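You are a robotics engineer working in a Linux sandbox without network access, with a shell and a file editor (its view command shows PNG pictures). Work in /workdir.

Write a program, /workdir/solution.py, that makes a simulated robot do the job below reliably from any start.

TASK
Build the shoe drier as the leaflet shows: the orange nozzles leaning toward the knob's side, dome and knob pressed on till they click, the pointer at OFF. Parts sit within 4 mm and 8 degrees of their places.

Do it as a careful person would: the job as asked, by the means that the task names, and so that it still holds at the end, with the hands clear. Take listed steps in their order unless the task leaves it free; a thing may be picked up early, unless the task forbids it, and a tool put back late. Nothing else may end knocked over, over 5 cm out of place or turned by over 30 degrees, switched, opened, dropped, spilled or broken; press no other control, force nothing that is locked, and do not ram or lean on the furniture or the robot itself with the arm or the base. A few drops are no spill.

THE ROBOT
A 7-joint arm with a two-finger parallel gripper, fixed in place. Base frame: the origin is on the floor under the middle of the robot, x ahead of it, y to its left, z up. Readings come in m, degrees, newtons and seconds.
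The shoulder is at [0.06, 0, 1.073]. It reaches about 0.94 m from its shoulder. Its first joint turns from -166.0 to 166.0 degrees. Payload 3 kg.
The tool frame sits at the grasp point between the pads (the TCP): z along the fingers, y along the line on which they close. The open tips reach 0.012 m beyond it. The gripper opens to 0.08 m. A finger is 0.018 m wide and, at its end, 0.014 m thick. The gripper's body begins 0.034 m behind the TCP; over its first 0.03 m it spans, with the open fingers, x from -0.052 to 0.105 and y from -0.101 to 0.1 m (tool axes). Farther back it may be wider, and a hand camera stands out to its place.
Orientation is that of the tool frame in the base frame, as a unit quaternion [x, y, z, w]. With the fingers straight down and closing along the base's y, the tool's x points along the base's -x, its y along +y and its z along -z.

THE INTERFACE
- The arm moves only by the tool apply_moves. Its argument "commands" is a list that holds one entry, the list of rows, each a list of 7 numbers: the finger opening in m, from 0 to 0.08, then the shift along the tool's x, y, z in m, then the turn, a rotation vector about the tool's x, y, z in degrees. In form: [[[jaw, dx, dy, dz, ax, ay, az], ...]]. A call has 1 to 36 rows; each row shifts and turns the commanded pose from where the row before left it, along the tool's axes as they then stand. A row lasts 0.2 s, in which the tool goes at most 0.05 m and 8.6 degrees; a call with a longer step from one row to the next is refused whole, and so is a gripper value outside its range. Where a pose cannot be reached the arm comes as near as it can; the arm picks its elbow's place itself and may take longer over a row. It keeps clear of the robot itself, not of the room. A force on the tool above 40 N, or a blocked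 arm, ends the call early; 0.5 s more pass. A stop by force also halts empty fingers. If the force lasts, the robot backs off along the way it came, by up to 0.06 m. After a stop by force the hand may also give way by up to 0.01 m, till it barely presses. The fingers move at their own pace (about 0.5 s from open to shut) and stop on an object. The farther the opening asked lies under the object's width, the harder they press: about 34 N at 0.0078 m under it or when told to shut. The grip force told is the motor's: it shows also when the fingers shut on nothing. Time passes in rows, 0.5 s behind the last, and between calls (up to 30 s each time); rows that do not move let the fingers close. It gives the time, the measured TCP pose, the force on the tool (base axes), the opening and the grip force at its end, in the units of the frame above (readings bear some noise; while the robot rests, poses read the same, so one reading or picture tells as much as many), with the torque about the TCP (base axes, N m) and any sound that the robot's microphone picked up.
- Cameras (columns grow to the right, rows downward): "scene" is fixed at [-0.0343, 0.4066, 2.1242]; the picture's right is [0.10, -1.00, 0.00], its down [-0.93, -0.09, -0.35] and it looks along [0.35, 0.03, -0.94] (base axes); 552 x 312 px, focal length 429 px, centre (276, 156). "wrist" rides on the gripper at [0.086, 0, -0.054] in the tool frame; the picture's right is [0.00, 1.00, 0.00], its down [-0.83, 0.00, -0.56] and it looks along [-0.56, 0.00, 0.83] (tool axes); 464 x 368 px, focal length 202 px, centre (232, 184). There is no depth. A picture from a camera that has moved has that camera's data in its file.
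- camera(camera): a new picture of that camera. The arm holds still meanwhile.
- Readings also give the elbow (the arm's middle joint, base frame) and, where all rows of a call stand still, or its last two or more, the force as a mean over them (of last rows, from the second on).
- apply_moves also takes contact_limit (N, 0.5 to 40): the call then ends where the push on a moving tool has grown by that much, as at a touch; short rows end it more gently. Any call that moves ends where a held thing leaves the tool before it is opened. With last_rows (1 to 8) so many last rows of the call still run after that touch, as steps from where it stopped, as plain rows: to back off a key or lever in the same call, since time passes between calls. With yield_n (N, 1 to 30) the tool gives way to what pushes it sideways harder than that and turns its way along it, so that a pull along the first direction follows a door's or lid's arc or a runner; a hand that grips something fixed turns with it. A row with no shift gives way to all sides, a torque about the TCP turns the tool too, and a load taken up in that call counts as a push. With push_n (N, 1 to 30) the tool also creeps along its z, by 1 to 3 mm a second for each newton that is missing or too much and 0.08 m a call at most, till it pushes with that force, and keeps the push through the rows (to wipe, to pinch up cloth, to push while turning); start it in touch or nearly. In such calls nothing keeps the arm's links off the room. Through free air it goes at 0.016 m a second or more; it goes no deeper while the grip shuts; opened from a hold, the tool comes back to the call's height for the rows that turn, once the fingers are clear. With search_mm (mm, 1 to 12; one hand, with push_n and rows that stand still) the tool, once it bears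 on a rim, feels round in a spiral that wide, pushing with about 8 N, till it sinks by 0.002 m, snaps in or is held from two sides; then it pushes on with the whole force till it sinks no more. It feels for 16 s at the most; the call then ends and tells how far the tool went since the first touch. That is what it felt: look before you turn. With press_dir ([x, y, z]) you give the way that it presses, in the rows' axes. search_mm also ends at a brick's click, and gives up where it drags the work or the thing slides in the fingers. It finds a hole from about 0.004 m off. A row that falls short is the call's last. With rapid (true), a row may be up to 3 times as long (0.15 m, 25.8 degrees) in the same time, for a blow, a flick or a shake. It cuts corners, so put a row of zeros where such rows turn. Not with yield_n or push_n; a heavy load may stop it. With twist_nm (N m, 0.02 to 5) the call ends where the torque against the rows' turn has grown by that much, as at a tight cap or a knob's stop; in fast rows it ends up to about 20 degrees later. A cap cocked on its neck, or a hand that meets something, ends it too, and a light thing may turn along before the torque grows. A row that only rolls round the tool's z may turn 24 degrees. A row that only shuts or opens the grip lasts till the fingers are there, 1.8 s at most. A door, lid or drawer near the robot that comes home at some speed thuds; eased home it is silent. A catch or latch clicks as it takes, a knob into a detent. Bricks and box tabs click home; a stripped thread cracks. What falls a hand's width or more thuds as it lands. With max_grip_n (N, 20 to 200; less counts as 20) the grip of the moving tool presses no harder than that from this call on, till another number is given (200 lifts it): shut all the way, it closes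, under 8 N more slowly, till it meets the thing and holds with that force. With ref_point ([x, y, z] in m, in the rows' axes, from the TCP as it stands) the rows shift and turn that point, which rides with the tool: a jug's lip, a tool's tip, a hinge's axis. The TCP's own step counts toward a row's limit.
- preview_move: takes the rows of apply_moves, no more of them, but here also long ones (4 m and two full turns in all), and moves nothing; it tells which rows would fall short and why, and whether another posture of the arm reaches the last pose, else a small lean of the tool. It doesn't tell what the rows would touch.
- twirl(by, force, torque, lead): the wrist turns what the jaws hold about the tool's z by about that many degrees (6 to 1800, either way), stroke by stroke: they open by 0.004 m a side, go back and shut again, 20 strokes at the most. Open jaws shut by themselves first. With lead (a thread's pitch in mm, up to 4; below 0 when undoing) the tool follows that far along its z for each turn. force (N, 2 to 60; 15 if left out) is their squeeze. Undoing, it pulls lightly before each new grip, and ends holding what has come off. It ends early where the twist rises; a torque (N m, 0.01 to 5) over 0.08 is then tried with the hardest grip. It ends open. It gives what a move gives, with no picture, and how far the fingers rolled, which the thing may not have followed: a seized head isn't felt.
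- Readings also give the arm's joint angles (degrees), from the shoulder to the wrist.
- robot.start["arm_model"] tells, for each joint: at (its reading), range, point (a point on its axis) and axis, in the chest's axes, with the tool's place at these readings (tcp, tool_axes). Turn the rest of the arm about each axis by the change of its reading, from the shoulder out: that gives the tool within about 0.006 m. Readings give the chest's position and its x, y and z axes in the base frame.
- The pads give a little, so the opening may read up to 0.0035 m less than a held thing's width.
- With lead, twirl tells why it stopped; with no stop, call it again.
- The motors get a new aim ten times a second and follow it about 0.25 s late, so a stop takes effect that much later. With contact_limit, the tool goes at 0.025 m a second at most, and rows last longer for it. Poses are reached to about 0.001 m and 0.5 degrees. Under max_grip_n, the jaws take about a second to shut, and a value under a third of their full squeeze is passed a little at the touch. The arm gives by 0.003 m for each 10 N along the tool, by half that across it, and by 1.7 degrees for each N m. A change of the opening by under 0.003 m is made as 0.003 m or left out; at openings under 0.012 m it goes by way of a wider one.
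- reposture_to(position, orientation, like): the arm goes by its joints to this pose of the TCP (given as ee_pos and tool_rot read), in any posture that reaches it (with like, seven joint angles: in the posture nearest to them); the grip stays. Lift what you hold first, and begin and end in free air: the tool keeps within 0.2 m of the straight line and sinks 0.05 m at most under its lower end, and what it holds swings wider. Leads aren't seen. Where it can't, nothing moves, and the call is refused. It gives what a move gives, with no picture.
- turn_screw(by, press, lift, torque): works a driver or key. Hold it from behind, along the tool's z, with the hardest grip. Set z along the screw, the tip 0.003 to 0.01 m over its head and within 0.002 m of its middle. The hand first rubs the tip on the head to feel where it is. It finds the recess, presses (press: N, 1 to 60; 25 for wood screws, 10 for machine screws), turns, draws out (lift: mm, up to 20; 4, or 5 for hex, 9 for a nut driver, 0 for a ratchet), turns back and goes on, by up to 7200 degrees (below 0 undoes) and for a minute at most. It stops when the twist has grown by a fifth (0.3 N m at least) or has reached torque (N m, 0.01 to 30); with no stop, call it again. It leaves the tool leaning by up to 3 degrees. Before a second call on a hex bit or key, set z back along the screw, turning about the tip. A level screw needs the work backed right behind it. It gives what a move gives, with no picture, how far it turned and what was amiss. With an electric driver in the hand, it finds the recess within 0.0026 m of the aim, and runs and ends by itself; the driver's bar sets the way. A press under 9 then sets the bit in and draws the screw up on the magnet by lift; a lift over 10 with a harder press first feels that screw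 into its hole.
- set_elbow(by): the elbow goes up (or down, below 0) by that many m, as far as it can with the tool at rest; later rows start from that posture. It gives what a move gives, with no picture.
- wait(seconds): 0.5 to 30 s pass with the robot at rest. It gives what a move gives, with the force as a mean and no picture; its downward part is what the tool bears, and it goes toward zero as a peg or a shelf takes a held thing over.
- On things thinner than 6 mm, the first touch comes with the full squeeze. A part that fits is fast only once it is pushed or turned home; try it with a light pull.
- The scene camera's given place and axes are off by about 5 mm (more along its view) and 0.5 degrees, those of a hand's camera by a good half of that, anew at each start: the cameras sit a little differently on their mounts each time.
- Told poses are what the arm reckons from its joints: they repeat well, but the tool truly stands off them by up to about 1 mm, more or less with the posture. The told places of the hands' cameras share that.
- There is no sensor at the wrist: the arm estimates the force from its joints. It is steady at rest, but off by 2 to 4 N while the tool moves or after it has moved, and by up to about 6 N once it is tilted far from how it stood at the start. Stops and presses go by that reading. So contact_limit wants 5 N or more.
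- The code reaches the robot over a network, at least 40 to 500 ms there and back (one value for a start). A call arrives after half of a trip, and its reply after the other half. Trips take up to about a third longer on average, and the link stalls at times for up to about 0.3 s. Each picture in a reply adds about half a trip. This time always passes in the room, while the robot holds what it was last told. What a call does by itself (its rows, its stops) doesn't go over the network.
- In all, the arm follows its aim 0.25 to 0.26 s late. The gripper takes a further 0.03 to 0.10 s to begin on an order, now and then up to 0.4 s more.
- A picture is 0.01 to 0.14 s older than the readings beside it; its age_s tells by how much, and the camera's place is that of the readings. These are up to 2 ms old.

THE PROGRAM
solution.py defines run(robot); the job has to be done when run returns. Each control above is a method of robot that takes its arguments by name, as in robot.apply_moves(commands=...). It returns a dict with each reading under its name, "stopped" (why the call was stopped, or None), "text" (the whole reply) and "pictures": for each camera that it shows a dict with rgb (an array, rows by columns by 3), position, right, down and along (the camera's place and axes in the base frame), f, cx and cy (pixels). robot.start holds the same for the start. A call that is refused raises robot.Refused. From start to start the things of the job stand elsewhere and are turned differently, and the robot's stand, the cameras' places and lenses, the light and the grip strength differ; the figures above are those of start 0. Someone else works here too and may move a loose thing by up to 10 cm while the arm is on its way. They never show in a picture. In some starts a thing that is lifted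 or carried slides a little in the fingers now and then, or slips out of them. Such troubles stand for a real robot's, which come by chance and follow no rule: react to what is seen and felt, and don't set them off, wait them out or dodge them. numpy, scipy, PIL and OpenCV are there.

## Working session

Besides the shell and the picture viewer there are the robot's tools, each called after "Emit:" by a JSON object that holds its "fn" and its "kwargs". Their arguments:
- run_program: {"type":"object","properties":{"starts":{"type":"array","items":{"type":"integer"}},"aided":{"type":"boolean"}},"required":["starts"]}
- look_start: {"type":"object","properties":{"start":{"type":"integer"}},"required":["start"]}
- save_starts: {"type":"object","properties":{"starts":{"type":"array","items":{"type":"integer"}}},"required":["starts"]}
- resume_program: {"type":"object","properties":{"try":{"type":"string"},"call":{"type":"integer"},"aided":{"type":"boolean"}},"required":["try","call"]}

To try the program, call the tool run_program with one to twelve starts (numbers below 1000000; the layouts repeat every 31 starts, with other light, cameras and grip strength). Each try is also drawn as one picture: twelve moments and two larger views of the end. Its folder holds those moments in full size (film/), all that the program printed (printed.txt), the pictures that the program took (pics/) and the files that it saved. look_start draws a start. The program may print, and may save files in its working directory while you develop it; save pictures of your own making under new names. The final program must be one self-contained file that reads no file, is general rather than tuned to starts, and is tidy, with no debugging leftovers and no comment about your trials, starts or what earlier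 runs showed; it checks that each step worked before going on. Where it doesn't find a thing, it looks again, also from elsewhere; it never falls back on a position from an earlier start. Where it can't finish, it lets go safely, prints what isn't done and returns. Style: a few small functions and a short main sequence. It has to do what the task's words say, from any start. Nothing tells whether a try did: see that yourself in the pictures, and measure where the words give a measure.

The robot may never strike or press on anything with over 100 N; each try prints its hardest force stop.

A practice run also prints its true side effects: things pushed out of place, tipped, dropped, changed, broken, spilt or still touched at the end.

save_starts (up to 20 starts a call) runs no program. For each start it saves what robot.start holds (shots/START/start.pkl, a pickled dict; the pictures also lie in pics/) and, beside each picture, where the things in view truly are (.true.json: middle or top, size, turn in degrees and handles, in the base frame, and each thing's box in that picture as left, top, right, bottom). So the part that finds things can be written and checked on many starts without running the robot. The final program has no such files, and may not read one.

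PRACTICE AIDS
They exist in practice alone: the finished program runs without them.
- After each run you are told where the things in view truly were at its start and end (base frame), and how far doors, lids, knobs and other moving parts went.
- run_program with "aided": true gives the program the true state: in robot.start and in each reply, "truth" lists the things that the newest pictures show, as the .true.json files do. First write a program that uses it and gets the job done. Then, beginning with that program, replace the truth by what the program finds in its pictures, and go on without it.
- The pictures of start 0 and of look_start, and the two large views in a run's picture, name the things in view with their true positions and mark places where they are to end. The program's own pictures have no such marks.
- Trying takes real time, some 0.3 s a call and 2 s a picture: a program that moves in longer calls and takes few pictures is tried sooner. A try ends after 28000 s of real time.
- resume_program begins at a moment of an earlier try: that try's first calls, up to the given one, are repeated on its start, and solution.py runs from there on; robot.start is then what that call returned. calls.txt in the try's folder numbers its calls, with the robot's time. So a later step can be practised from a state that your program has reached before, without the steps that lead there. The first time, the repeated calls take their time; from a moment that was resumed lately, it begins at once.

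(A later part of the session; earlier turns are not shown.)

Emit:
{"fn": "run_program", "kwargs": {"starts": [31,1,33,3,35,5,6,38,8,9,41,11], "aided": true}}

```text
start 31: the program ran to its end; ended at 44 s after 28 calls; force stops 0; side effects: none; picture: runs/011_start31/film.png
truly, at the start (base frame, m): drier base middle [0.561, 0.499, 0.779], turned -134.0 degrees; cedar plug middle [0.579, 0.34, 0.755], turned 134.0 degrees; drip collar middle [0.307, 0.573, 0.751], turned -167.0 degrees; long air duct middle [0.381, 0.3, 0.82], turned 48.0 degrees; shoe nozzle middle [0.702, 0.281, 0.771], turned -8.0 degrees; short air duct middle [0.63, 0.304, 0.79], turned -33.0 degrees; glove nozzle middle [0.465, 0.292, 0.775], turned -15.0 degrees; drip collar middle [0.265, 0.762, 0.751], turned 132.0 degrees; long air duct middle [0.095, 0.718, 0.82], turned -72.0 degrees; shoe nozzle middle [0.635, 0.157, 0.771], turned 100.0 degrees; short air duct middle [0.775, 0.472, 0.79], turned -47.0 degrees; glove nozzle middle [0.7, 0.106, 0.775], turned 24.0 degrees; vent dome middle [0.198, 0.487, 0.758], turned 150.0 degrees; timer knob middle [0.596, 0.257, 0.75], turned -137.0 degrees
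truly, at the end (base frame, m): drier base middle [0.561, 0.499, 0.779], turned -134.0 degrees; cedar plug middle [0.579, 0.34, 0.755], turned 134.0 degrees; drip collar middle [0.307, 0.573, 0.751], turned -167.0 degrees; long air duct middle [0.381, 0.3, 0.82], turned 48.0 degrees; shoe nozzle middle [0.702, 0.281, 0.771], turned -8.0 degrees; short air duct middle [0.63, 0.304, 0.79], turned -33.0 degrees; glove nozzle middle [0.465, 0.292, 0.775], turned -15.0 degrees; drip collar middle [0.265, 0.762, 0.751], turned 132.0 degrees; long air duct middle [0.095, 0.718, 0.82], turned -72.0 degrees; shoe nozzle middle [0.635, 0.157, 0.771], turned 100.0 degrees; short air duct middle [0.775, 0.472, 0.79], turned -47.0 degrees; glove nozzle middle [0.7, 0.106, 0.775], turned 24.0 degrees; vent dome middle [0.198, 0.487, 0.758], turned 150.0 degrees; timer knob middle [0.596, 0.257, 0.75], turned -137.0 degrees; shoe drier leaflet middle [0.744, 0.708, 0.873], turned -45.0 degrees

start 1: the program ran to its end; ended at 40 s after 28 calls; force stops 0; side effects: none; picture: runs/011_start1/film.png
truly, at the start (base frame, m): drier base middle [0.547, 0.499, 0.779], turned 106.0 degrees; cedar plug middle [0.393, 0.362, 0.755], turned -75.0 degrees; drip collar middle [0.24, 0.541, 0.751], turned 145.0 degrees; long air duct middle [0.448, 0.731, 0.82], turned 96.0 degrees; shoe nozzle middle [0.696, 0.284, 0.771], turned -44.0 degrees; short air duct middle [0.788, 0.329, 0.79], turned -65.0 degrees; glove nozzle middle [0.51, 0.259, 0.775], turned 180.0 degrees; drip collar middle [0.268, 0.721, 0.751], turned 47.0 degrees; long air duct middle [0.378, 0.758, 0.82], turned 116.0 degrees; shoe nozzle middle [0.595, 0.187, 0.771], turned -138.0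 degrees; short air duct middle [0.87, 0.374, 0.79], turned -51.0 degrees; glove nozzle middle [0.614, 0.245, 0.775], turned 121.0 degrees; vent dome middle [0.294, 0.416, 0.758], turned -53.0 degrees; timer knob middle [0.448, 0.31, 0.75], turned -84.0 degrees
truly, at the end (base frame, m): drier base middle [0.547, 0.499, 0.779], turned 106.0 degrees; cedar plug middle [0.393, 0.362, 0.755], turned -75.0 degrees; drip collar middle [0.24, 0.541, 0.751], turned 145.0 degrees; long air duct middle [0.448, 0.731, 0.82], turned 96.0 degrees; shoe nozzle middle [0.696, 0.284, 0.771], turned -44.0 degrees; short air duct middle [0.788, 0.329, 0.79], turned -65.0 degrees; glove nozzle middle [0.51, 0.259, 0.775], turned 180.0 degrees; drip collar middle [0.268, 0.721, 0.751], turned 47.0 degrees; long air duct middle [0.378, 0.758, 0.82], turned 116.0 degrees; shoe nozzle middle [0.595, 0.187, 0.771], turned -138.0 degrees; short air duct middle [0.87, 0.374, 0.79], turned -51.0 degrees; glove nozzle middle [0.614, 0.245, 0.775], turned 121.0 degrees; vent dome middle [0.294, 0.416, 0.758], turned -53.0 degrees; timer knob middle [0.448, 0.31, 0.75], turned -84.0 degrees; shoe drier leaflet middle [0.73, 0.748, 0.873], turned -47.0 degrees

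start 33: the program ran to its end; ended at 47 s after 28 calls; force stops 0; side effects: none; picture: runs/011_start33/film.png
truly, at the start (base frame, m): drier base middle [0.493, 0.55, 0.779], turned 57.0 degrees; cedar plug middle [0.29, 0.432, 0.755], turned 58.0 degrees; drip collar middle [0.32, 0.834, 0.751], turned 98.0 degrees; long air duct middle [0.284, 0.64, 0.82], turned -98.0 degrees; shoe nozzle middle [0.392, 0.324, 0.771], turned -159.0 degrees; short air duct middle [0.661, 0.334, 0.79], turned -15.0 degrees; glove nozzle middle [0.544, 0.32, 0.775], turned -51.0 degrees; drip collar middle [0.088, 0.703, 0.751], turned -36.0 degrees; long air duct middle [0.384, 0.684, 0.82], turned -158.0 degrees; shoe nozzle middle [0.601, 0.404, 0.771], turned 108.0 degrees; short air duct middle [0.694, 0.525, 0.79], turned -48.0 degrees; glove nozzle middle [0.64, 0.269, 0.775], turned -104.0 degrees; vent dome middle [0.21, 0.559, 0.758], turned -95.0 degrees; timer knob middle [0.491, 0.251, 0.75], turned 108.0 degrees
truly, at the end (base frame, m): drier base middle [0.493, 0.55, 0.779], turned 57.0 degrees; cedar plug middle [0.29, 0.432, 0.755], turned 58.0 degrees; drip collar middle [0.32, 0.834, 0.751], turned 98.0 degrees; long air duct middle [0.284, 0.64, 0.82], turned -98.0 degrees; shoe nozzle middle [0.392, 0.324, 0.771], turned -159.0 degrees; short air duct middle [0.661, 0.334, 0.79], turned -15.0 degrees; glove nozzle middle [0.544, 0.32, 0.775], turned -51.0 degrees; drip collar middle [0.088, 0.703, 0.751], turned -36.0 degrees; long air duct middle [0.384, 0.684, 0.82], turned -158.0 degrees; shoe nozzle middle [0.601, 0.404, 0.771], turned 108.0 degrees; short air duct middle [0.694, 0.525, 0.79], turned -48.0 degrees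; glove nozzle middle [0.64, 0.269, 0.775], turned -104.0 degrees; vent dome middle [0.21, 0.559, 0.758], turned -95.0 degrees; timer knob middle [0.491, 0.251, 0.75], turned 108.0 degrees; shoe drier leaflet middle [0.681, 0.804, 0.873], turned -44.0 degrees

start 3: the program ran to its end; ended at 40 s after 28 calls; force stops 0; side effects: none; picture: runs/011_start3/film.png
truly, at the start (base frame, m): drier base middle [0.452, 0.515, 0.779], turned 130.0 degrees; cedar plug middle [0.263, 0.491, 0.755], turned -52.0 degrees; drip collar middle [0.292, 0.695, 0.751], turned 152.0 degrees; long air duct middle [0.029, 0.704, 0.82], turned -152.0 degrees; shoe nozzle middle [0.629, 0.354, 0.771], turned 91.0 degrees; short air duct middle [0.686, 0.582, 0.79], turned -69.0 degrees; glove nozzle middle [0.42, 0.28, 0.775], turned 83.0 degrees; drip collar middle [0.111, 0.807, 0.751], turned -77.0 degrees; long air duct middle [0.406, 0.81, 0.82], turned -61.0 degrees; shoe nozzle middle [0.559, 0.245, 0.771], turned -136.0 degrees; short air duct middle [0.762, 0.447, 0.79], turned -55.0 degrees; glove nozzle middle [0.577, 0.153, 0.775], turned 17.0 degrees; vent dome middle [0.158, 0.623, 0.758], turned -138.0 degrees; timer knob middle [0.368, 0.4, 0.75], turned 164.0 degrees
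truly, at the end (base frame, m): drier base middle [0.452, 0.515, 0.779], turned 130.0 degrees; cedar plug middle [0.263, 0.491, 0.755], turned -52.0 degrees; drip collar middle [0.292, 0.695, 0.751], turned 152.0 degrees; long air duct middle [0.029, 0.704, 0.82], turned -152.0 degrees; shoe nozzle middle [0.629, 0.354, 0.771], turned 91.0 degrees; short air duct middle [0.686, 0.582, 0.79], turned -69.0 degrees; glove nozzle middle [0.42, 0.28, 0.775], turned 83.0 degrees; drip collar middle [0.111, 0.807, 0.751], turned -77.0 degrees; long air duct middle [0.406, 0.81, 0.82], turned -61.0 degrees; shoe nozzle middle [0.559, 0.245, 0.771], turned -136.0 degrees; short air duct middle [0.762, 0.447, 0.79], turned -55.0 degrees; glove nozzle middle [0.577, 0.153, 0.775], turned 17.0 degrees; vent dome middle [0.158, 0.623, 0.758], turned -138.0 degrees; timer knob middle [0.368, 0.4, 0.75], turned 164.0 degrees; shoe drier leaflet middle [0.608, 0.851, 0.873], turned -44.0 degrees

start 35: the program ran to its end; ended at 51 s after 28 calls; force stops 0; side effects: none; picture: runs/011_start35/film.png
truly, at the start (base frame, m): drier base middle [0.456, 0.499, 0.779], turned -134.0 degrees; cedar plug middle [0.478, 0.212, 0.755], turned 100.0 degrees; drip collar middle [0.269, 0.555, 0.751], turned 121.0 degrees; long air duct middle [0.363, 0.844, 0.82], turned 163.0 degrees; shoe nozzle middle [0.53, 0.339, 0.771], turned 88.0 degrees; short air duct middle [0.584, 0.297, 0.79], turned -63.0 degrees; glove nozzle middle [0.556, 0.164, 0.775], turned 15.0 degrees; drip collar middle [0.206, 0.752, 0.751], turned -42.0 degrees; long air duct middle [0.375, 0.642, 0.82], turned -43.0 degrees; shoe nozzle middle [0.629, 0.25, 0.771], turned -58.0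 degrees; short air duct middle [0.754, 0.206, 0.79], turned -39.0 degrees; glove nozzle middle [0.598, 0.109, 0.775], turned -10.0 degrees; vent dome middle [0.154, 0.499, 0.758], turned 167.0 degrees; timer knob middle [0.388, 0.278, 0.75], turned -23.0 degrees
truly, at the end (base frame, m): drier base middle [0.456, 0.499, 0.779], turned -134.0 degrees; cedar plug middle [0.478, 0.212, 0.755], turned 100.0 degrees; drip collar middle [0.269, 0.555, 0.751], turned 121.0 degrees; long air duct middle [0.363, 0.844, 0.82], turned 163.0 degrees; shoe nozzle middle [0.53, 0.339, 0.771], turned 88.0 degrees; short air duct middle [0.584, 0.297, 0.79], turned -63.0 degrees; glove nozzle middle [0.556, 0.164, 0.775], turned 15.0 degrees; drip collar middle [0.206, 0.752, 0.751], turned -42.0 degrees; shoe nozzle middle [0.629, 0.25, 0.771], turned -58.0 degrees; short air duct middle [0.754, 0.206, 0.79], turned -39.0 degrees; glove nozzle middle [0.598, 0.109, 0.775], turned -10.0 degrees; vent dome middle [0.154, 0.499, 0.758], turned 167.0 degrees; timer knob middle [0.388, 0.278, 0.75], turned -23.0 degrees; shoe drier leaflet middle [0.751, 0.655, 0.873], turned -50.0 degrees

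start 5: the program ran to its end; ended at 39 s after 28 calls; force stops 0; side effects: none; picture: runs/011_start5/film.png
truly, at the start (base frame, m): drier base middle [0.204, 0.603, 0.779], turned 0.0 degrees; cedar plug middle [0.221, 0.408, 0.755], turned -6.0 degrees; drip collar middle [-0.055, 0.524, 0.751], turned -172.0 degrees; long air duct middle [0.167, 0.758, 0.82], turned 80.0 degrees; shoe nozzle middle [0.349, 0.46, 0.771], turned -72.0 degrees; short air duct middle [0.472, 0.672, 0.79], turned -7.0 degrees; glove nozzle middle [0.469, 0.45, 0.775], turned 136.0 degrees; drip collar middle [-0.236, 0.453, 0.751], turned 13.0 degrees; long air duct middle [-0.076, 0.83, 0.82], turned -129.0 degrees; shoe nozzle middle [0.48, 0.557, 0.771], turned 107.0 degrees; short air duct middle [0.523, 0.771, 0.79], turned 34.0 degrees; glove nozzle middle [0.563, 0.522, 0.775], turned 44.0 degrees; vent dome middle [0.138, 0.444, 0.758], turned -171.0 degrees; timer knob middle [0.418, 0.384, 0.75], turned 144.0 degrees
truly, at the end (base frame, m): drier base middle [0.204, 0.603, 0.779], turned 0.0 degrees; cedar plug middle [0.221, 0.408, 0.755], turned -6.0 degrees; drip collar middle [-0.055, 0.524, 0.751], turned -172.0 degrees; long air duct middle [0.167, 0.758, 0.82], turned 80.0 degrees; shoe nozzle middle [0.349, 0.46, 0.771], turned -72.0 degrees; short air duct middle [0.472, 0.672, 0.79], turned -7.0 degrees; glove nozzle middle [0.469, 0.45, 0.775], turned 136.0 degrees; drip collar middle [-0.236, 0.453, 0.751], turned 13.0 degrees; long air duct middle [-0.076, 0.83, 0.82], turned -129.0 degrees; shoe nozzle middle [0.48, 0.557, 0.771], turned 107.0 degrees; short air duct middle [0.523, 0.771, 0.79], turned 34.0 degrees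; glove nozzle middle [0.563, 0.522, 0.775], turned 44.0 degrees; vent dome middle [0.138, 0.444, 0.758], turned -171.0 degrees; timer knob middle [0.418, 0.384, 0.75], turned 144.0 degrees; shoe drier leaflet middle [0.273, 0.951, 0.873], turned 3.0 degrees

start 6: the program ran to its end; ended at 39 s after 28 calls; force stops 0; side effects: none; picture: runs/011_start6/film.png
truly, at the start (base frame, m): drier base middle [0.594, 0.447, 0.779], turned 33.0 degrees; cedar plug middle [0.289, 0.471, 0.755], turned 133.0 degrees; drip collar middle [0.265, 0.571, 0.751], turned 38.0 degrees; long air duct middle [0.234, 0.813, 0.82], turned 103.0 degrees; shoe nozzle middle [0.712, 0.214, 0.771], turned -47.0 degrees; short air duct middle [0.808, 0.393, 0.79], turned -27.0 degrees; glove nozzle middle [0.504, 0.218, 0.775], turned 25.0 degrees; drip collar middle [0.328, 0.704, 0.751], turned 13.0 degrees; long air duct middle [0.516, 0.614, 0.82], turned -80.0 degrees; shoe nozzle middle [0.733, 0.067, 0.771], turned -20.0 degrees; short air duct middle [0.78, 0.327, 0.79], turned -19.0 degrees; glove nozzle middle [0.779, 0.205, 0.775], turned -119.0 degrees; vent dome middle [0.349, 0.384, 0.758], turned 52.0 degrees; timer knob middle [0.396, 0.285, 0.75], turned 51.0 degrees
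truly, at the end (base frame, m): drier base middle [0.594, 0.447, 0.779], turned 33.0 degrees; cedar plug middle [0.289, 0.471, 0.755], turned 133.0 degrees; drip collar middle [0.265, 0.571, 0.751], turned 38.0 degrees; long air duct middle [0.234, 0.813, 0.82], turned 103.0 degrees; shoe nozzle middle [0.712, 0.214, 0.771], turned -47.0 degrees; short air duct middle [0.808, 0.393, 0.79], turned -27.0 degrees; glove nozzle middle [0.504, 0.218, 0.775], turned 25.0 degrees; drip collar middle [0.328, 0.704, 0.751], turned 13.0 degrees; long air duct middle [0.516, 0.614, 0.82], turned -80.0 degrees; shoe nozzle middle [0.733, 0.067, 0.771], turned -20.0 degrees; short air duct middle [0.78, 0.327, 0.79], turned -19.0 degrees; glove nozzle middle [0.779, 0.205, 0.775], turned -119.0 degrees; vent dome middle [0.349, 0.384, 0.758], turned 52.0 degrees; timer knob middle [0.396, 0.285, 0.75], turned 51.0 degrees; shoe drier leaflet middle [0.728, 0.749, 0.873], turned -47.0 degrees

start 38: the program ran to its end; ended at 38 s after 28 calls; force stops 0; side effects: none; picture: runs/011_start38/film.png
truly, at the start (base frame, m): drier base middle [0.474, 0.423, 0.779], turned -38.0 degrees; cedar plug middle [0.248, 0.36, 0.755], turned 175.0 degrees; drip collar middle [0.271, 0.593, 0.751], turned -40.0 degrees; long air duct middle [0.365, 0.688, 0.82], turned 65.0 degrees; shoe nozzle middle [0.572, 0.198, 0.771], turned -71.0 degrees; short air duct middle [0.671, 0.472, 0.79], turned -20.0 degrees; glove nozzle middle [0.402, 0.205, 0.775], turned -66.0 degrees; drip collar middle [0.174, 0.739, 0.751], turned -60.0 degrees; long air duct middle [0.301, 0.735, 0.82], turned 45.0 degrees; shoe nozzle middle [0.71, 0.216, 0.771], turned -150.0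 degrees; short air duct middle [0.62, 0.261, 0.79], turned -47.0 degrees; glove nozzle middle [0.625, 0.143, 0.775], turned -170.0 degrees; vent dome middle [0.176, 0.492, 0.758], turned -57.0 degrees; timer knob middle [0.363, 0.267, 0.75], turned 82.0 degrees
truly, at the end (base frame, m): drier base middle [0.474, 0.423, 0.779], turned -38.0 degrees; cedar plug middle [0.248, 0.36, 0.755], turned 175.0 degrees; drip collar middle [0.271, 0.593, 0.751], turned -40.0 degrees; long air duct middle [0.365, 0.688, 0.82], turned 65.0 degrees; shoe nozzle middle [0.572, 0.198, 0.771], turned -71.0 degrees; short air duct middle [0.671, 0.472, 0.79], turned -20.0 degrees; glove nozzle middle [0.402, 0.205, 0.775], turned -66.0 degrees; drip collar middle [0.174, 0.739, 0.751], turned -60.0 degrees; long air duct middle [0.301, 0.735, 0.82], turned 45.0 degrees; shoe nozzle middle [0.71, 0.216, 0.771], turned -150.0 degrees; short air duct middle [0.62, 0.261, 0.79], turned -47.0 degrees; glove nozzle middle [0.625, 0.143, 0.775], turned -170.0 degrees; vent dome middle [0.176, 0.492, 0.758], turned -57.0 degrees; timer knob middle [0.363, 0.267, 0.75], turned 82.0 degrees; shoe drier leaflet middle [0.786, 0.578, 0.873], turned -48.0 degrees

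start 8: the program ran to its end; ended at 43 s after 28 calls; force stops 0; side effects: none; picture: runs/011_start8/film.png
truly, at the start (base frame, m): drier base middle [0.477, 0.448, 0.779], turned -34.0 degrees; cedar plug middle [0.35, 0.293, 0.755], turned -168.0 degrees; drip collar middle [0.212, 0.512, 0.751], turned -44.0 degrees; long air duct middle [0.367, 0.806, 0.82], turned 101.0 degrees; shoe nozzle middle [0.571, 0.231, 0.771], turned -63.0 degrees; short air duct middle [0.721, 0.384, 0.79], turned -71.0 degrees; glove nozzle middle [0.432, 0.176, 0.775], turned 119.0 degrees; drip collar middle [0.182, 0.718, 0.751], turned -71.0 degrees; long air duct middle [0.368, 0.621, 0.82], turned 137.0 degrees; shoe nozzle middle [0.68, 0.193, 0.771], turned -41.0 degrees; short air duct middle [0.719, 0.3, 0.79], turned -48.0 degrees; glove nozzle middle [0.497, 0.182, 0.775], turned 141.0 degrees; vent dome middle [0.096, 0.556, 0.758], turned -38.0 degrees; timer knob middle [0.435, 0.249, 0.75], turned -37.0 degrees
truly, at the end (base frame, m): drier base middle [0.477, 0.448, 0.779], turned -34.0 degrees; cedar plug middle [0.35, 0.293, 0.755], turned -168.0 degrees; drip collar middle [0.212, 0.512, 0.751], turned -44.0 degrees; long air duct middle [0.367, 0.806, 0.82], turned 101.0 degrees; shoe nozzle middle [0.571, 0.231, 0.771], turned -63.0 degrees; short air duct middle [0.721, 0.384, 0.79], turned -71.0 degrees; glove nozzle middle [0.432, 0.176, 0.775], turned 119.0 degrees; drip collar middle [0.182, 0.718, 0.751], turned -71.0 degrees; shoe nozzle middle [0.68, 0.193, 0.771], turned -41.0 degrees; short air duct middle [0.719, 0.3, 0.79], turned -48.0 degrees; glove nozzle middle [0.497, 0.182, 0.775], turned 141.0 degrees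; vent dome middle [0.096, 0.556, 0.758], turned -38.0 degrees; timer knob middle [0.435, 0.249, 0.75], turned -37.0 degrees; shoe drier leaflet middle [0.722, 0.618, 0.873], turned -36.0 degrees

start 9: the program ran to its end; ended at 40 s after 28 calls; force stops 0; side effects: none; picture: runs/011_start9/film.png
truly, at the start (base frame, m): drier base middle [0.428, 0.435, 0.779], turned -37.0 degrees; cedar plug middle [0.284, 0.36, 0.755], turned 28.0 degrees; drip collar middle [0.425, 0.711, 0.751], turned -14.0 degrees; long air duct middle [0.272, 0.726, 0.82], turned 118.0 degrees; shoe nozzle middle [0.572, 0.282, 0.771], turned -68.0 degrees; short air duct middle [0.662, 0.348, 0.79], turned -19.0 degrees; glove nozzle middle [0.527, 0.162, 0.775], turned 36.0 degrees; drip collar middle [0.022, 0.653, 0.751], turned -70.0 degrees; long air duct middle [0.195, 0.618, 0.82], turned 70.0 degrees; shoe nozzle middle [0.814, 0.276, 0.771], turned 134.0 degrees; short air duct middle [0.679, 0.278, 0.79], turned -8.0 degrees; glove nozzle middle [0.646, 0.14, 0.775], turned -153.0 degrees; vent dome middle [0.135, 0.55, 0.758], turned 101.0 degrees; timer knob middle [0.389, 0.237, 0.75], turned -26.0 degrees
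truly, at the end (base frame, m): drier base middle [0.428, 0.435, 0.779], turned -37.0 degrees; cedar plug middle [0.284, 0.36, 0.755], turned 28.0 degrees; drip collar middle [0.425, 0.711, 0.751], turned -14.0 degrees; long air duct middle [0.272, 0.726, 0.82], turned 118.0 degrees; shoe nozzle middle [0.572, 0.282, 0.771], turned -68.0 degrees; short air duct middle [0.662, 0.348, 0.79], turned -19.0 degrees; glove nozzle middle [0.527, 0.162, 0.775], turned 36.0 degrees; drip collar middle [0.022, 0.653, 0.751], turned -70.0 degrees; long air duct middle [0.195, 0.618, 0.82], turned 70.0 degrees; shoe nozzle middle [0.814, 0.276, 0.771], turned 134.0 degrees; short air duct middle [0.679, 0.278, 0.79], turned -8.0 degrees; glove nozzle middle [0.646, 0.14, 0.775], turned -153.0 degrees; vent dome middle [0.135, 0.55, 0.758], turned 101.0 degrees; timer knob middle [0.389, 0.237, 0.75], turned -26.0 degrees; shoe drier leaflet middle [0.664, 0.753, 0.873], turned -47.0 degrees

start 41: the program ran to its end; ended at 53 s after 28 calls; force stops 0; side effects: none; picture: runs/011_start41/film.png
truly, at the start (base frame, m): drier base middle [0.502, 0.481, 0.779], turned 116.0 degrees; cedar plug middle [0.269, 0.345, 0.755], turned 70.0 degrees; drip collar middle [0.096, 0.6, 0.751], turned -134.0 degrees; long air duct middle [0.412, 0.712, 0.82], turned -149.0 degrees; shoe nozzle middle [0.616, 0.271, 0.771], turned 14.0 degrees; short air duct middle [0.733, 0.389, 0.79], turned -41.0 degrees; glove nozzle middle [0.578, 0.215, 0.775], turned -37.0 degrees; drip collar middle [0.299, 0.629, 0.751], turned -115.0 degrees; long air duct middle [0.165, 0.692, 0.82], turned 88.0 degrees; shoe nozzle middle [0.699, 0.102, 0.771], turned -175.0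 degrees; short air duct middle [0.737, 0.192, 0.79], turned -57.0 degrees; glove nozzle middle [0.617, 0.146, 0.775], turned -27.0 degrees; vent dome middle [0.226, 0.526, 0.758], turned 60.0 degrees; timer knob middle [0.402, 0.285, 0.75], turned 11.0 degrees
truly, at the end (base frame, m): drier base middle [0.502, 0.481, 0.779], turned 116.0 degrees; cedar plug middle [0.269, 0.345, 0.755], turned 70.0 degrees; drip collar middle [0.096, 0.6, 0.751], turned -134.0 degrees; shoe nozzle middle [0.616, 0.271, 0.771], turned 14.0 degrees; short air duct middle [0.733, 0.389, 0.79], turned -41.0 degrees; glove nozzle middle [0.578, 0.215, 0.775], turned -37.0 degrees; drip collar middle [0.299, 0.629, 0.751], turned -115.0 degrees; long air duct middle [0.165, 0.692, 0.82], turned 88.0 degrees; shoe nozzle middle [0.699, 0.102, 0.771], turned -175.0 degrees; short air duct middle [0.737, 0.192, 0.79], turned -57.0 degrees; glove nozzle middle [0.617, 0.146, 0.775], turned -27.0 degrees; timer knob middle [0.402, 0.285, 0.75], turned 11.0 degrees; shoe drier leaflet middle [0.774, 0.657, 0.873], turned -44.0 degrees

start 11: the program ran to its end; ended at 47 s after 28 calls; force stops 0; side effects: none; picture: runs/011_start11/film.png
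truly, at the start (base frame, m): drier base middle [0.534, 0.385, 0.779], turned -44.0 degrees; cedar plug middle [0.361, 0.553, 0.755], turned 103.0 degrees; drip collar middle [0.253, 0.626, 0.751], turned -47.0 degrees; long air duct middle [0.535, 0.712, 0.82], turned -130.0 degrees; shoe nozzle middle [0.674, 0.243, 0.771], turned -62.0 degrees; short air duct middle [0.711, 0.17, 0.79], turned -74.0 degrees; glove nozzle middle [0.638, 0.124, 0.775], turned 128.0 degrees; drip collar middle [0.385, 0.725, 0.751], turned 155.0 degrees; long air duct middle [0.223, 0.482, 0.82], turned 102.0 degrees; shoe nozzle middle [0.81, 0.077, 0.771], turned 88.0 degrees; short air duct middle [0.764, 0.232, 0.79], turned -19.0 degrees; glove nozzle middle [0.691, 0.048, 0.775], turned -86.0 degrees; vent dome middle [0.353, 0.276, 0.758], turned -173.0 degrees; timer knob middle [0.454, 0.19, 0.75], turned 15.0 degrees
truly, at the end (base frame, m): drier base middle [0.534, 0.385, 0.779], turned -44.0 degrees; cedar plug middle [0.361, 0.553, 0.755], turned 103.0 degrees; drip collar middle [0.253, 0.626, 0.751], turned -47.0 degrees; shoe nozzle middle [0.674, 0.243, 0.771], turned -62.0 degrees; short air duct middle [0.711, 0.17, 0.79], turned -74.0 degrees; glove nozzle middle [0.638, 0.124, 0.775], turned 128.0 degrees; drip collar middle [0.385, 0.725, 0.751], turned 155.0 degrees; long air duct middle [0.223, 0.482, 0.82], turned 102.0 degrees; shoe nozzle middle [0.81, 0.077, 0.771], turned 88.0 degrees; short air duct middle [0.764, 0.232, 0.79], turned -19.0 degrees; glove nozzle middle [0.691, 0.048, 0.775], turned -86.0 degrees; vent dome middle [0.353, 0.276, 0.758], turned -173.0 degrees; timer knob middle [0.454, 0.19, 0.75], turned 15.0 degrees; shoe drier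 leaflet middle [0.706, 0.516, 0.873], turned -43.0 degrees
```

```bash
cd /workdir; ls; cat util.py; cat lib0.py; cat kin0.py; cat show.py
```

```text
crops.py
fit0.py
fit1.pkl
kin0.py
lib0.py
lib1.py
lib2.py
mont.py
pics
runs
s1.py
shapes0.py
shots
show.py
solution.py
start0
util.py
v
import pickle,cv2,numpy as np,json
def load(s): return pickle.load(open(f'/workdir/shots/{s}/start.pkl','rb'))
def truth(s): return json.load(open(f'/workdir/shots/{s}/pics/000_scene.true.json'))['things']
def proj(c,P):
    d=np.asarray(P,float)-np.asarray(c['position'])
    z=d@np.asarray(c['along'])
    return np.stack([c['cx']+c['f']*(d@np.asarray(c['right']))/z,c['cy']+c['f']*(d@np.asarray(c['down']))/z],-1)
def ortho(c,z,x0,x1,y0,y1,res):
    xs=np.arange(x1,x0,-res); ys=np.arange(y1,y0,-res)
    X,Y=np.meshgrid(xs,ys,indexing='ij')
    uv=proj(c,np.stack([X,Y,X*0+z],-1)).astype(np.float32)-0.5
    return cv2.remap(c['rgb'],uv[...,0],uv[...,1],cv2.INTER_CUBIC)
import numpy as np, pickle, cv2
from scipy.spatial.transform import Rotation as Rot
def toolR(az, tilt=0.0):
    """tool -x points to azimuth az (deg), fingers lean toward az by tilt"""
    return Rot.from_euler('z',az,degrees=True).as_matrix()@Rot.from_euler('y',-tilt,degrees=True).as_matrix()@np.diag([-1.,1,-1])
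class Arm:
    def __init__(s,robot):
        s.r=robot; s.last=robot.start; s.jaw=0.08; s.shots=[]
    @property
    def p(s): return np.array(s.last['ee_pos'])
    @property
    def R(s): return Rot.from_quat(s.last['tool_rot']).as_matrix()
    def go(s,p=None,R=None,jaw=None,step=0.045,**kw):
        p0,R0=s.p,s.R
        p=p0 if p is None else np.array(p,float); R=R0 if R is None else R
        if jaw is not None: s.jaw=jaw
        rv=Rot.from_matrix(R0.T@R).as_rotvec(degrees=True)
        n=max(1,int(np.ceil(max(np.linalg.norm(p-p0)/step,np.linalg.norm(rv)/8))))
        rows=[];Rc=R0
        for i in range(n):
            rows.append([s.jaw,*(Rc.T@(p-p0)/n),*(rv/n)])
            Rc=Rc@Rot.from_rotvec(rv/n,degrees=True).as_matrix()
        rows=[[float(x) for x in r] for r in rows]
        for i in range(0,n,36):
            s.last=s.r.apply_moves(commands=[rows[i:i+36]],**kw)
            if s.last['stopped']: print('stopped',s.last['stopped']); break
        e=s.p-p
        print('go',np.round(p,4),'err',np.round(e*1000,1),round(np.degrees(Rot.from_matrix(s.R.T@R).magnitude()),2),'F',s.last['force'],'w',s.last['grip_width'],'q',s.last['joint angles'])
        return s.last
    def shot(s,name='',cam='wrist'):
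        r=s.r.camera(camera=cam)
        c=dict(r['pictures'][cam]); c['name']=name; c['p']=s.p; c['R']=s.R; c['truth']=r.get('truth'); c['w']=s.last['grip_width']
        s.shots.append(c); return c
    def save(s): pickle.dump(s.shots,open('shots.pkl','wb'))
SHOULDER=np.array([0.06,0,1.073])
def unit(v): return v/np.linalg.norm(v,axis=-1,keepdims=True)
def arm_pose(p,R):
    """elbow-up posture; returns elbow, wrist, a6, stretch, q5,q6,q7"""
    z=R[...,2]; up=np.array([0,0,1.])
    L1,L2=np.hypot(.316,.0825),np.hypot(.384,.0825)
    out=p-SHOULDER; out=unit(out*[1,1,0])
    side=np.cross(up,out)
    u=unit(np.cross(z,side)+1e-6)
    for _ in range(12):
        W=p-.207*z-.088*u
        d=np.linalg.norm(W-SHOULDER,axis=-1,keepdims=True); e=(W-SHOULDER)/d
        side=unit(np.cross(up,e)); n=np.cross(e,side)
        a=np.clip((L1**2-L2**2+d**2)/(2*d),-L1,L1)
        E=SHOULDER+a*e+np.sqrt(L1**2-a**2)*n
        f=unit(W-E); g=np.arctan2(.0825,.384)
        a5=np.cos(g)*f-np.sin(g)*np.cross(f,side)
        v=a5-z*np.sum(a5*z,-1,keepdims=True)
        v=unit(v)*np.sign(np.sum(v*u,-1,keepdims=True))
        u=unit(u+2*v)
    a6=np.cross(u,z)
    dot=lambda a,b:np.sum(a*b,-1)
    q5=np.degrees(np.arctan2(dot(np.cross(side,a6),a5),dot(side,a6)))
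    q6=np.degrees(np.arctan2(dot(a5,u),dot(a5,z)))
    q7=np.degrees(np.arctan2(dot(u,R[...,1]),-dot(u,R[...,0])))
    return E,W,a6,d[...,0],q5,q6,(q7+225)%360-225
def posture(p,R):
    E,W,a6,d,q5,q6,q7=arm_pose(np.array(p,float),R)
    e=E-SHOULDER; w=W-SHOULDER; q1=np.arctan2(w[1],w[0]); o=np.array([np.cos(q1),np.sin(q1),0])
    q2=np.arctan2(e@o,e[2])-np.arctan2(.0825,.316)
    f=W-E; q4=np.arctan2(f@o,f[2])+np.arctan2(.0825,.384)-q2
    return [float(x) for x in (*np.degrees([q1,q2,0,q4]),q5,q6,q7)]
import pickle,cv2,sys,numpy as np
def show(run,idx=None,scale=2,cols=2,out='v/a.png',flip=True):
    S=pickle.load(open(f'{run}/shots.pkl','rb'))
    idx=idx or range(len(S))
    ims=[]
    for i in idx:
        im=S[i]['rgb']
        if im.shape[0]!=368: im=cv2.resize(im,(464,368))
        elif flip: im=im[::-1,::-1]
        im=cv2.resize(im,None,fx=scale,fy=scale,interpolation=cv2.INTER_CUBIC)
        cv2.putText(im,f"{i} {S[i].get('name','')}",(5,20),0,0.6,(255,0,0),2); ims.append(im)
    while len(ims)%cols: ims.append(ims[0]*0)
    cv2.imwrite(out,np.vstack([np.hstack(ims[i:i+cols]) for i in range(0,len(ims),cols)])[...,::-1])
if __name__=='__main__':
    show(sys.argv[1],[int(x) for x in sys.argv[2].split(',')] if sys.argv[2]!='all' else None,float(sys.argv[3]),int(sys.argv[4]),sys.argv[5] if len(sys.argv)>5 else 'v/a.png')
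```

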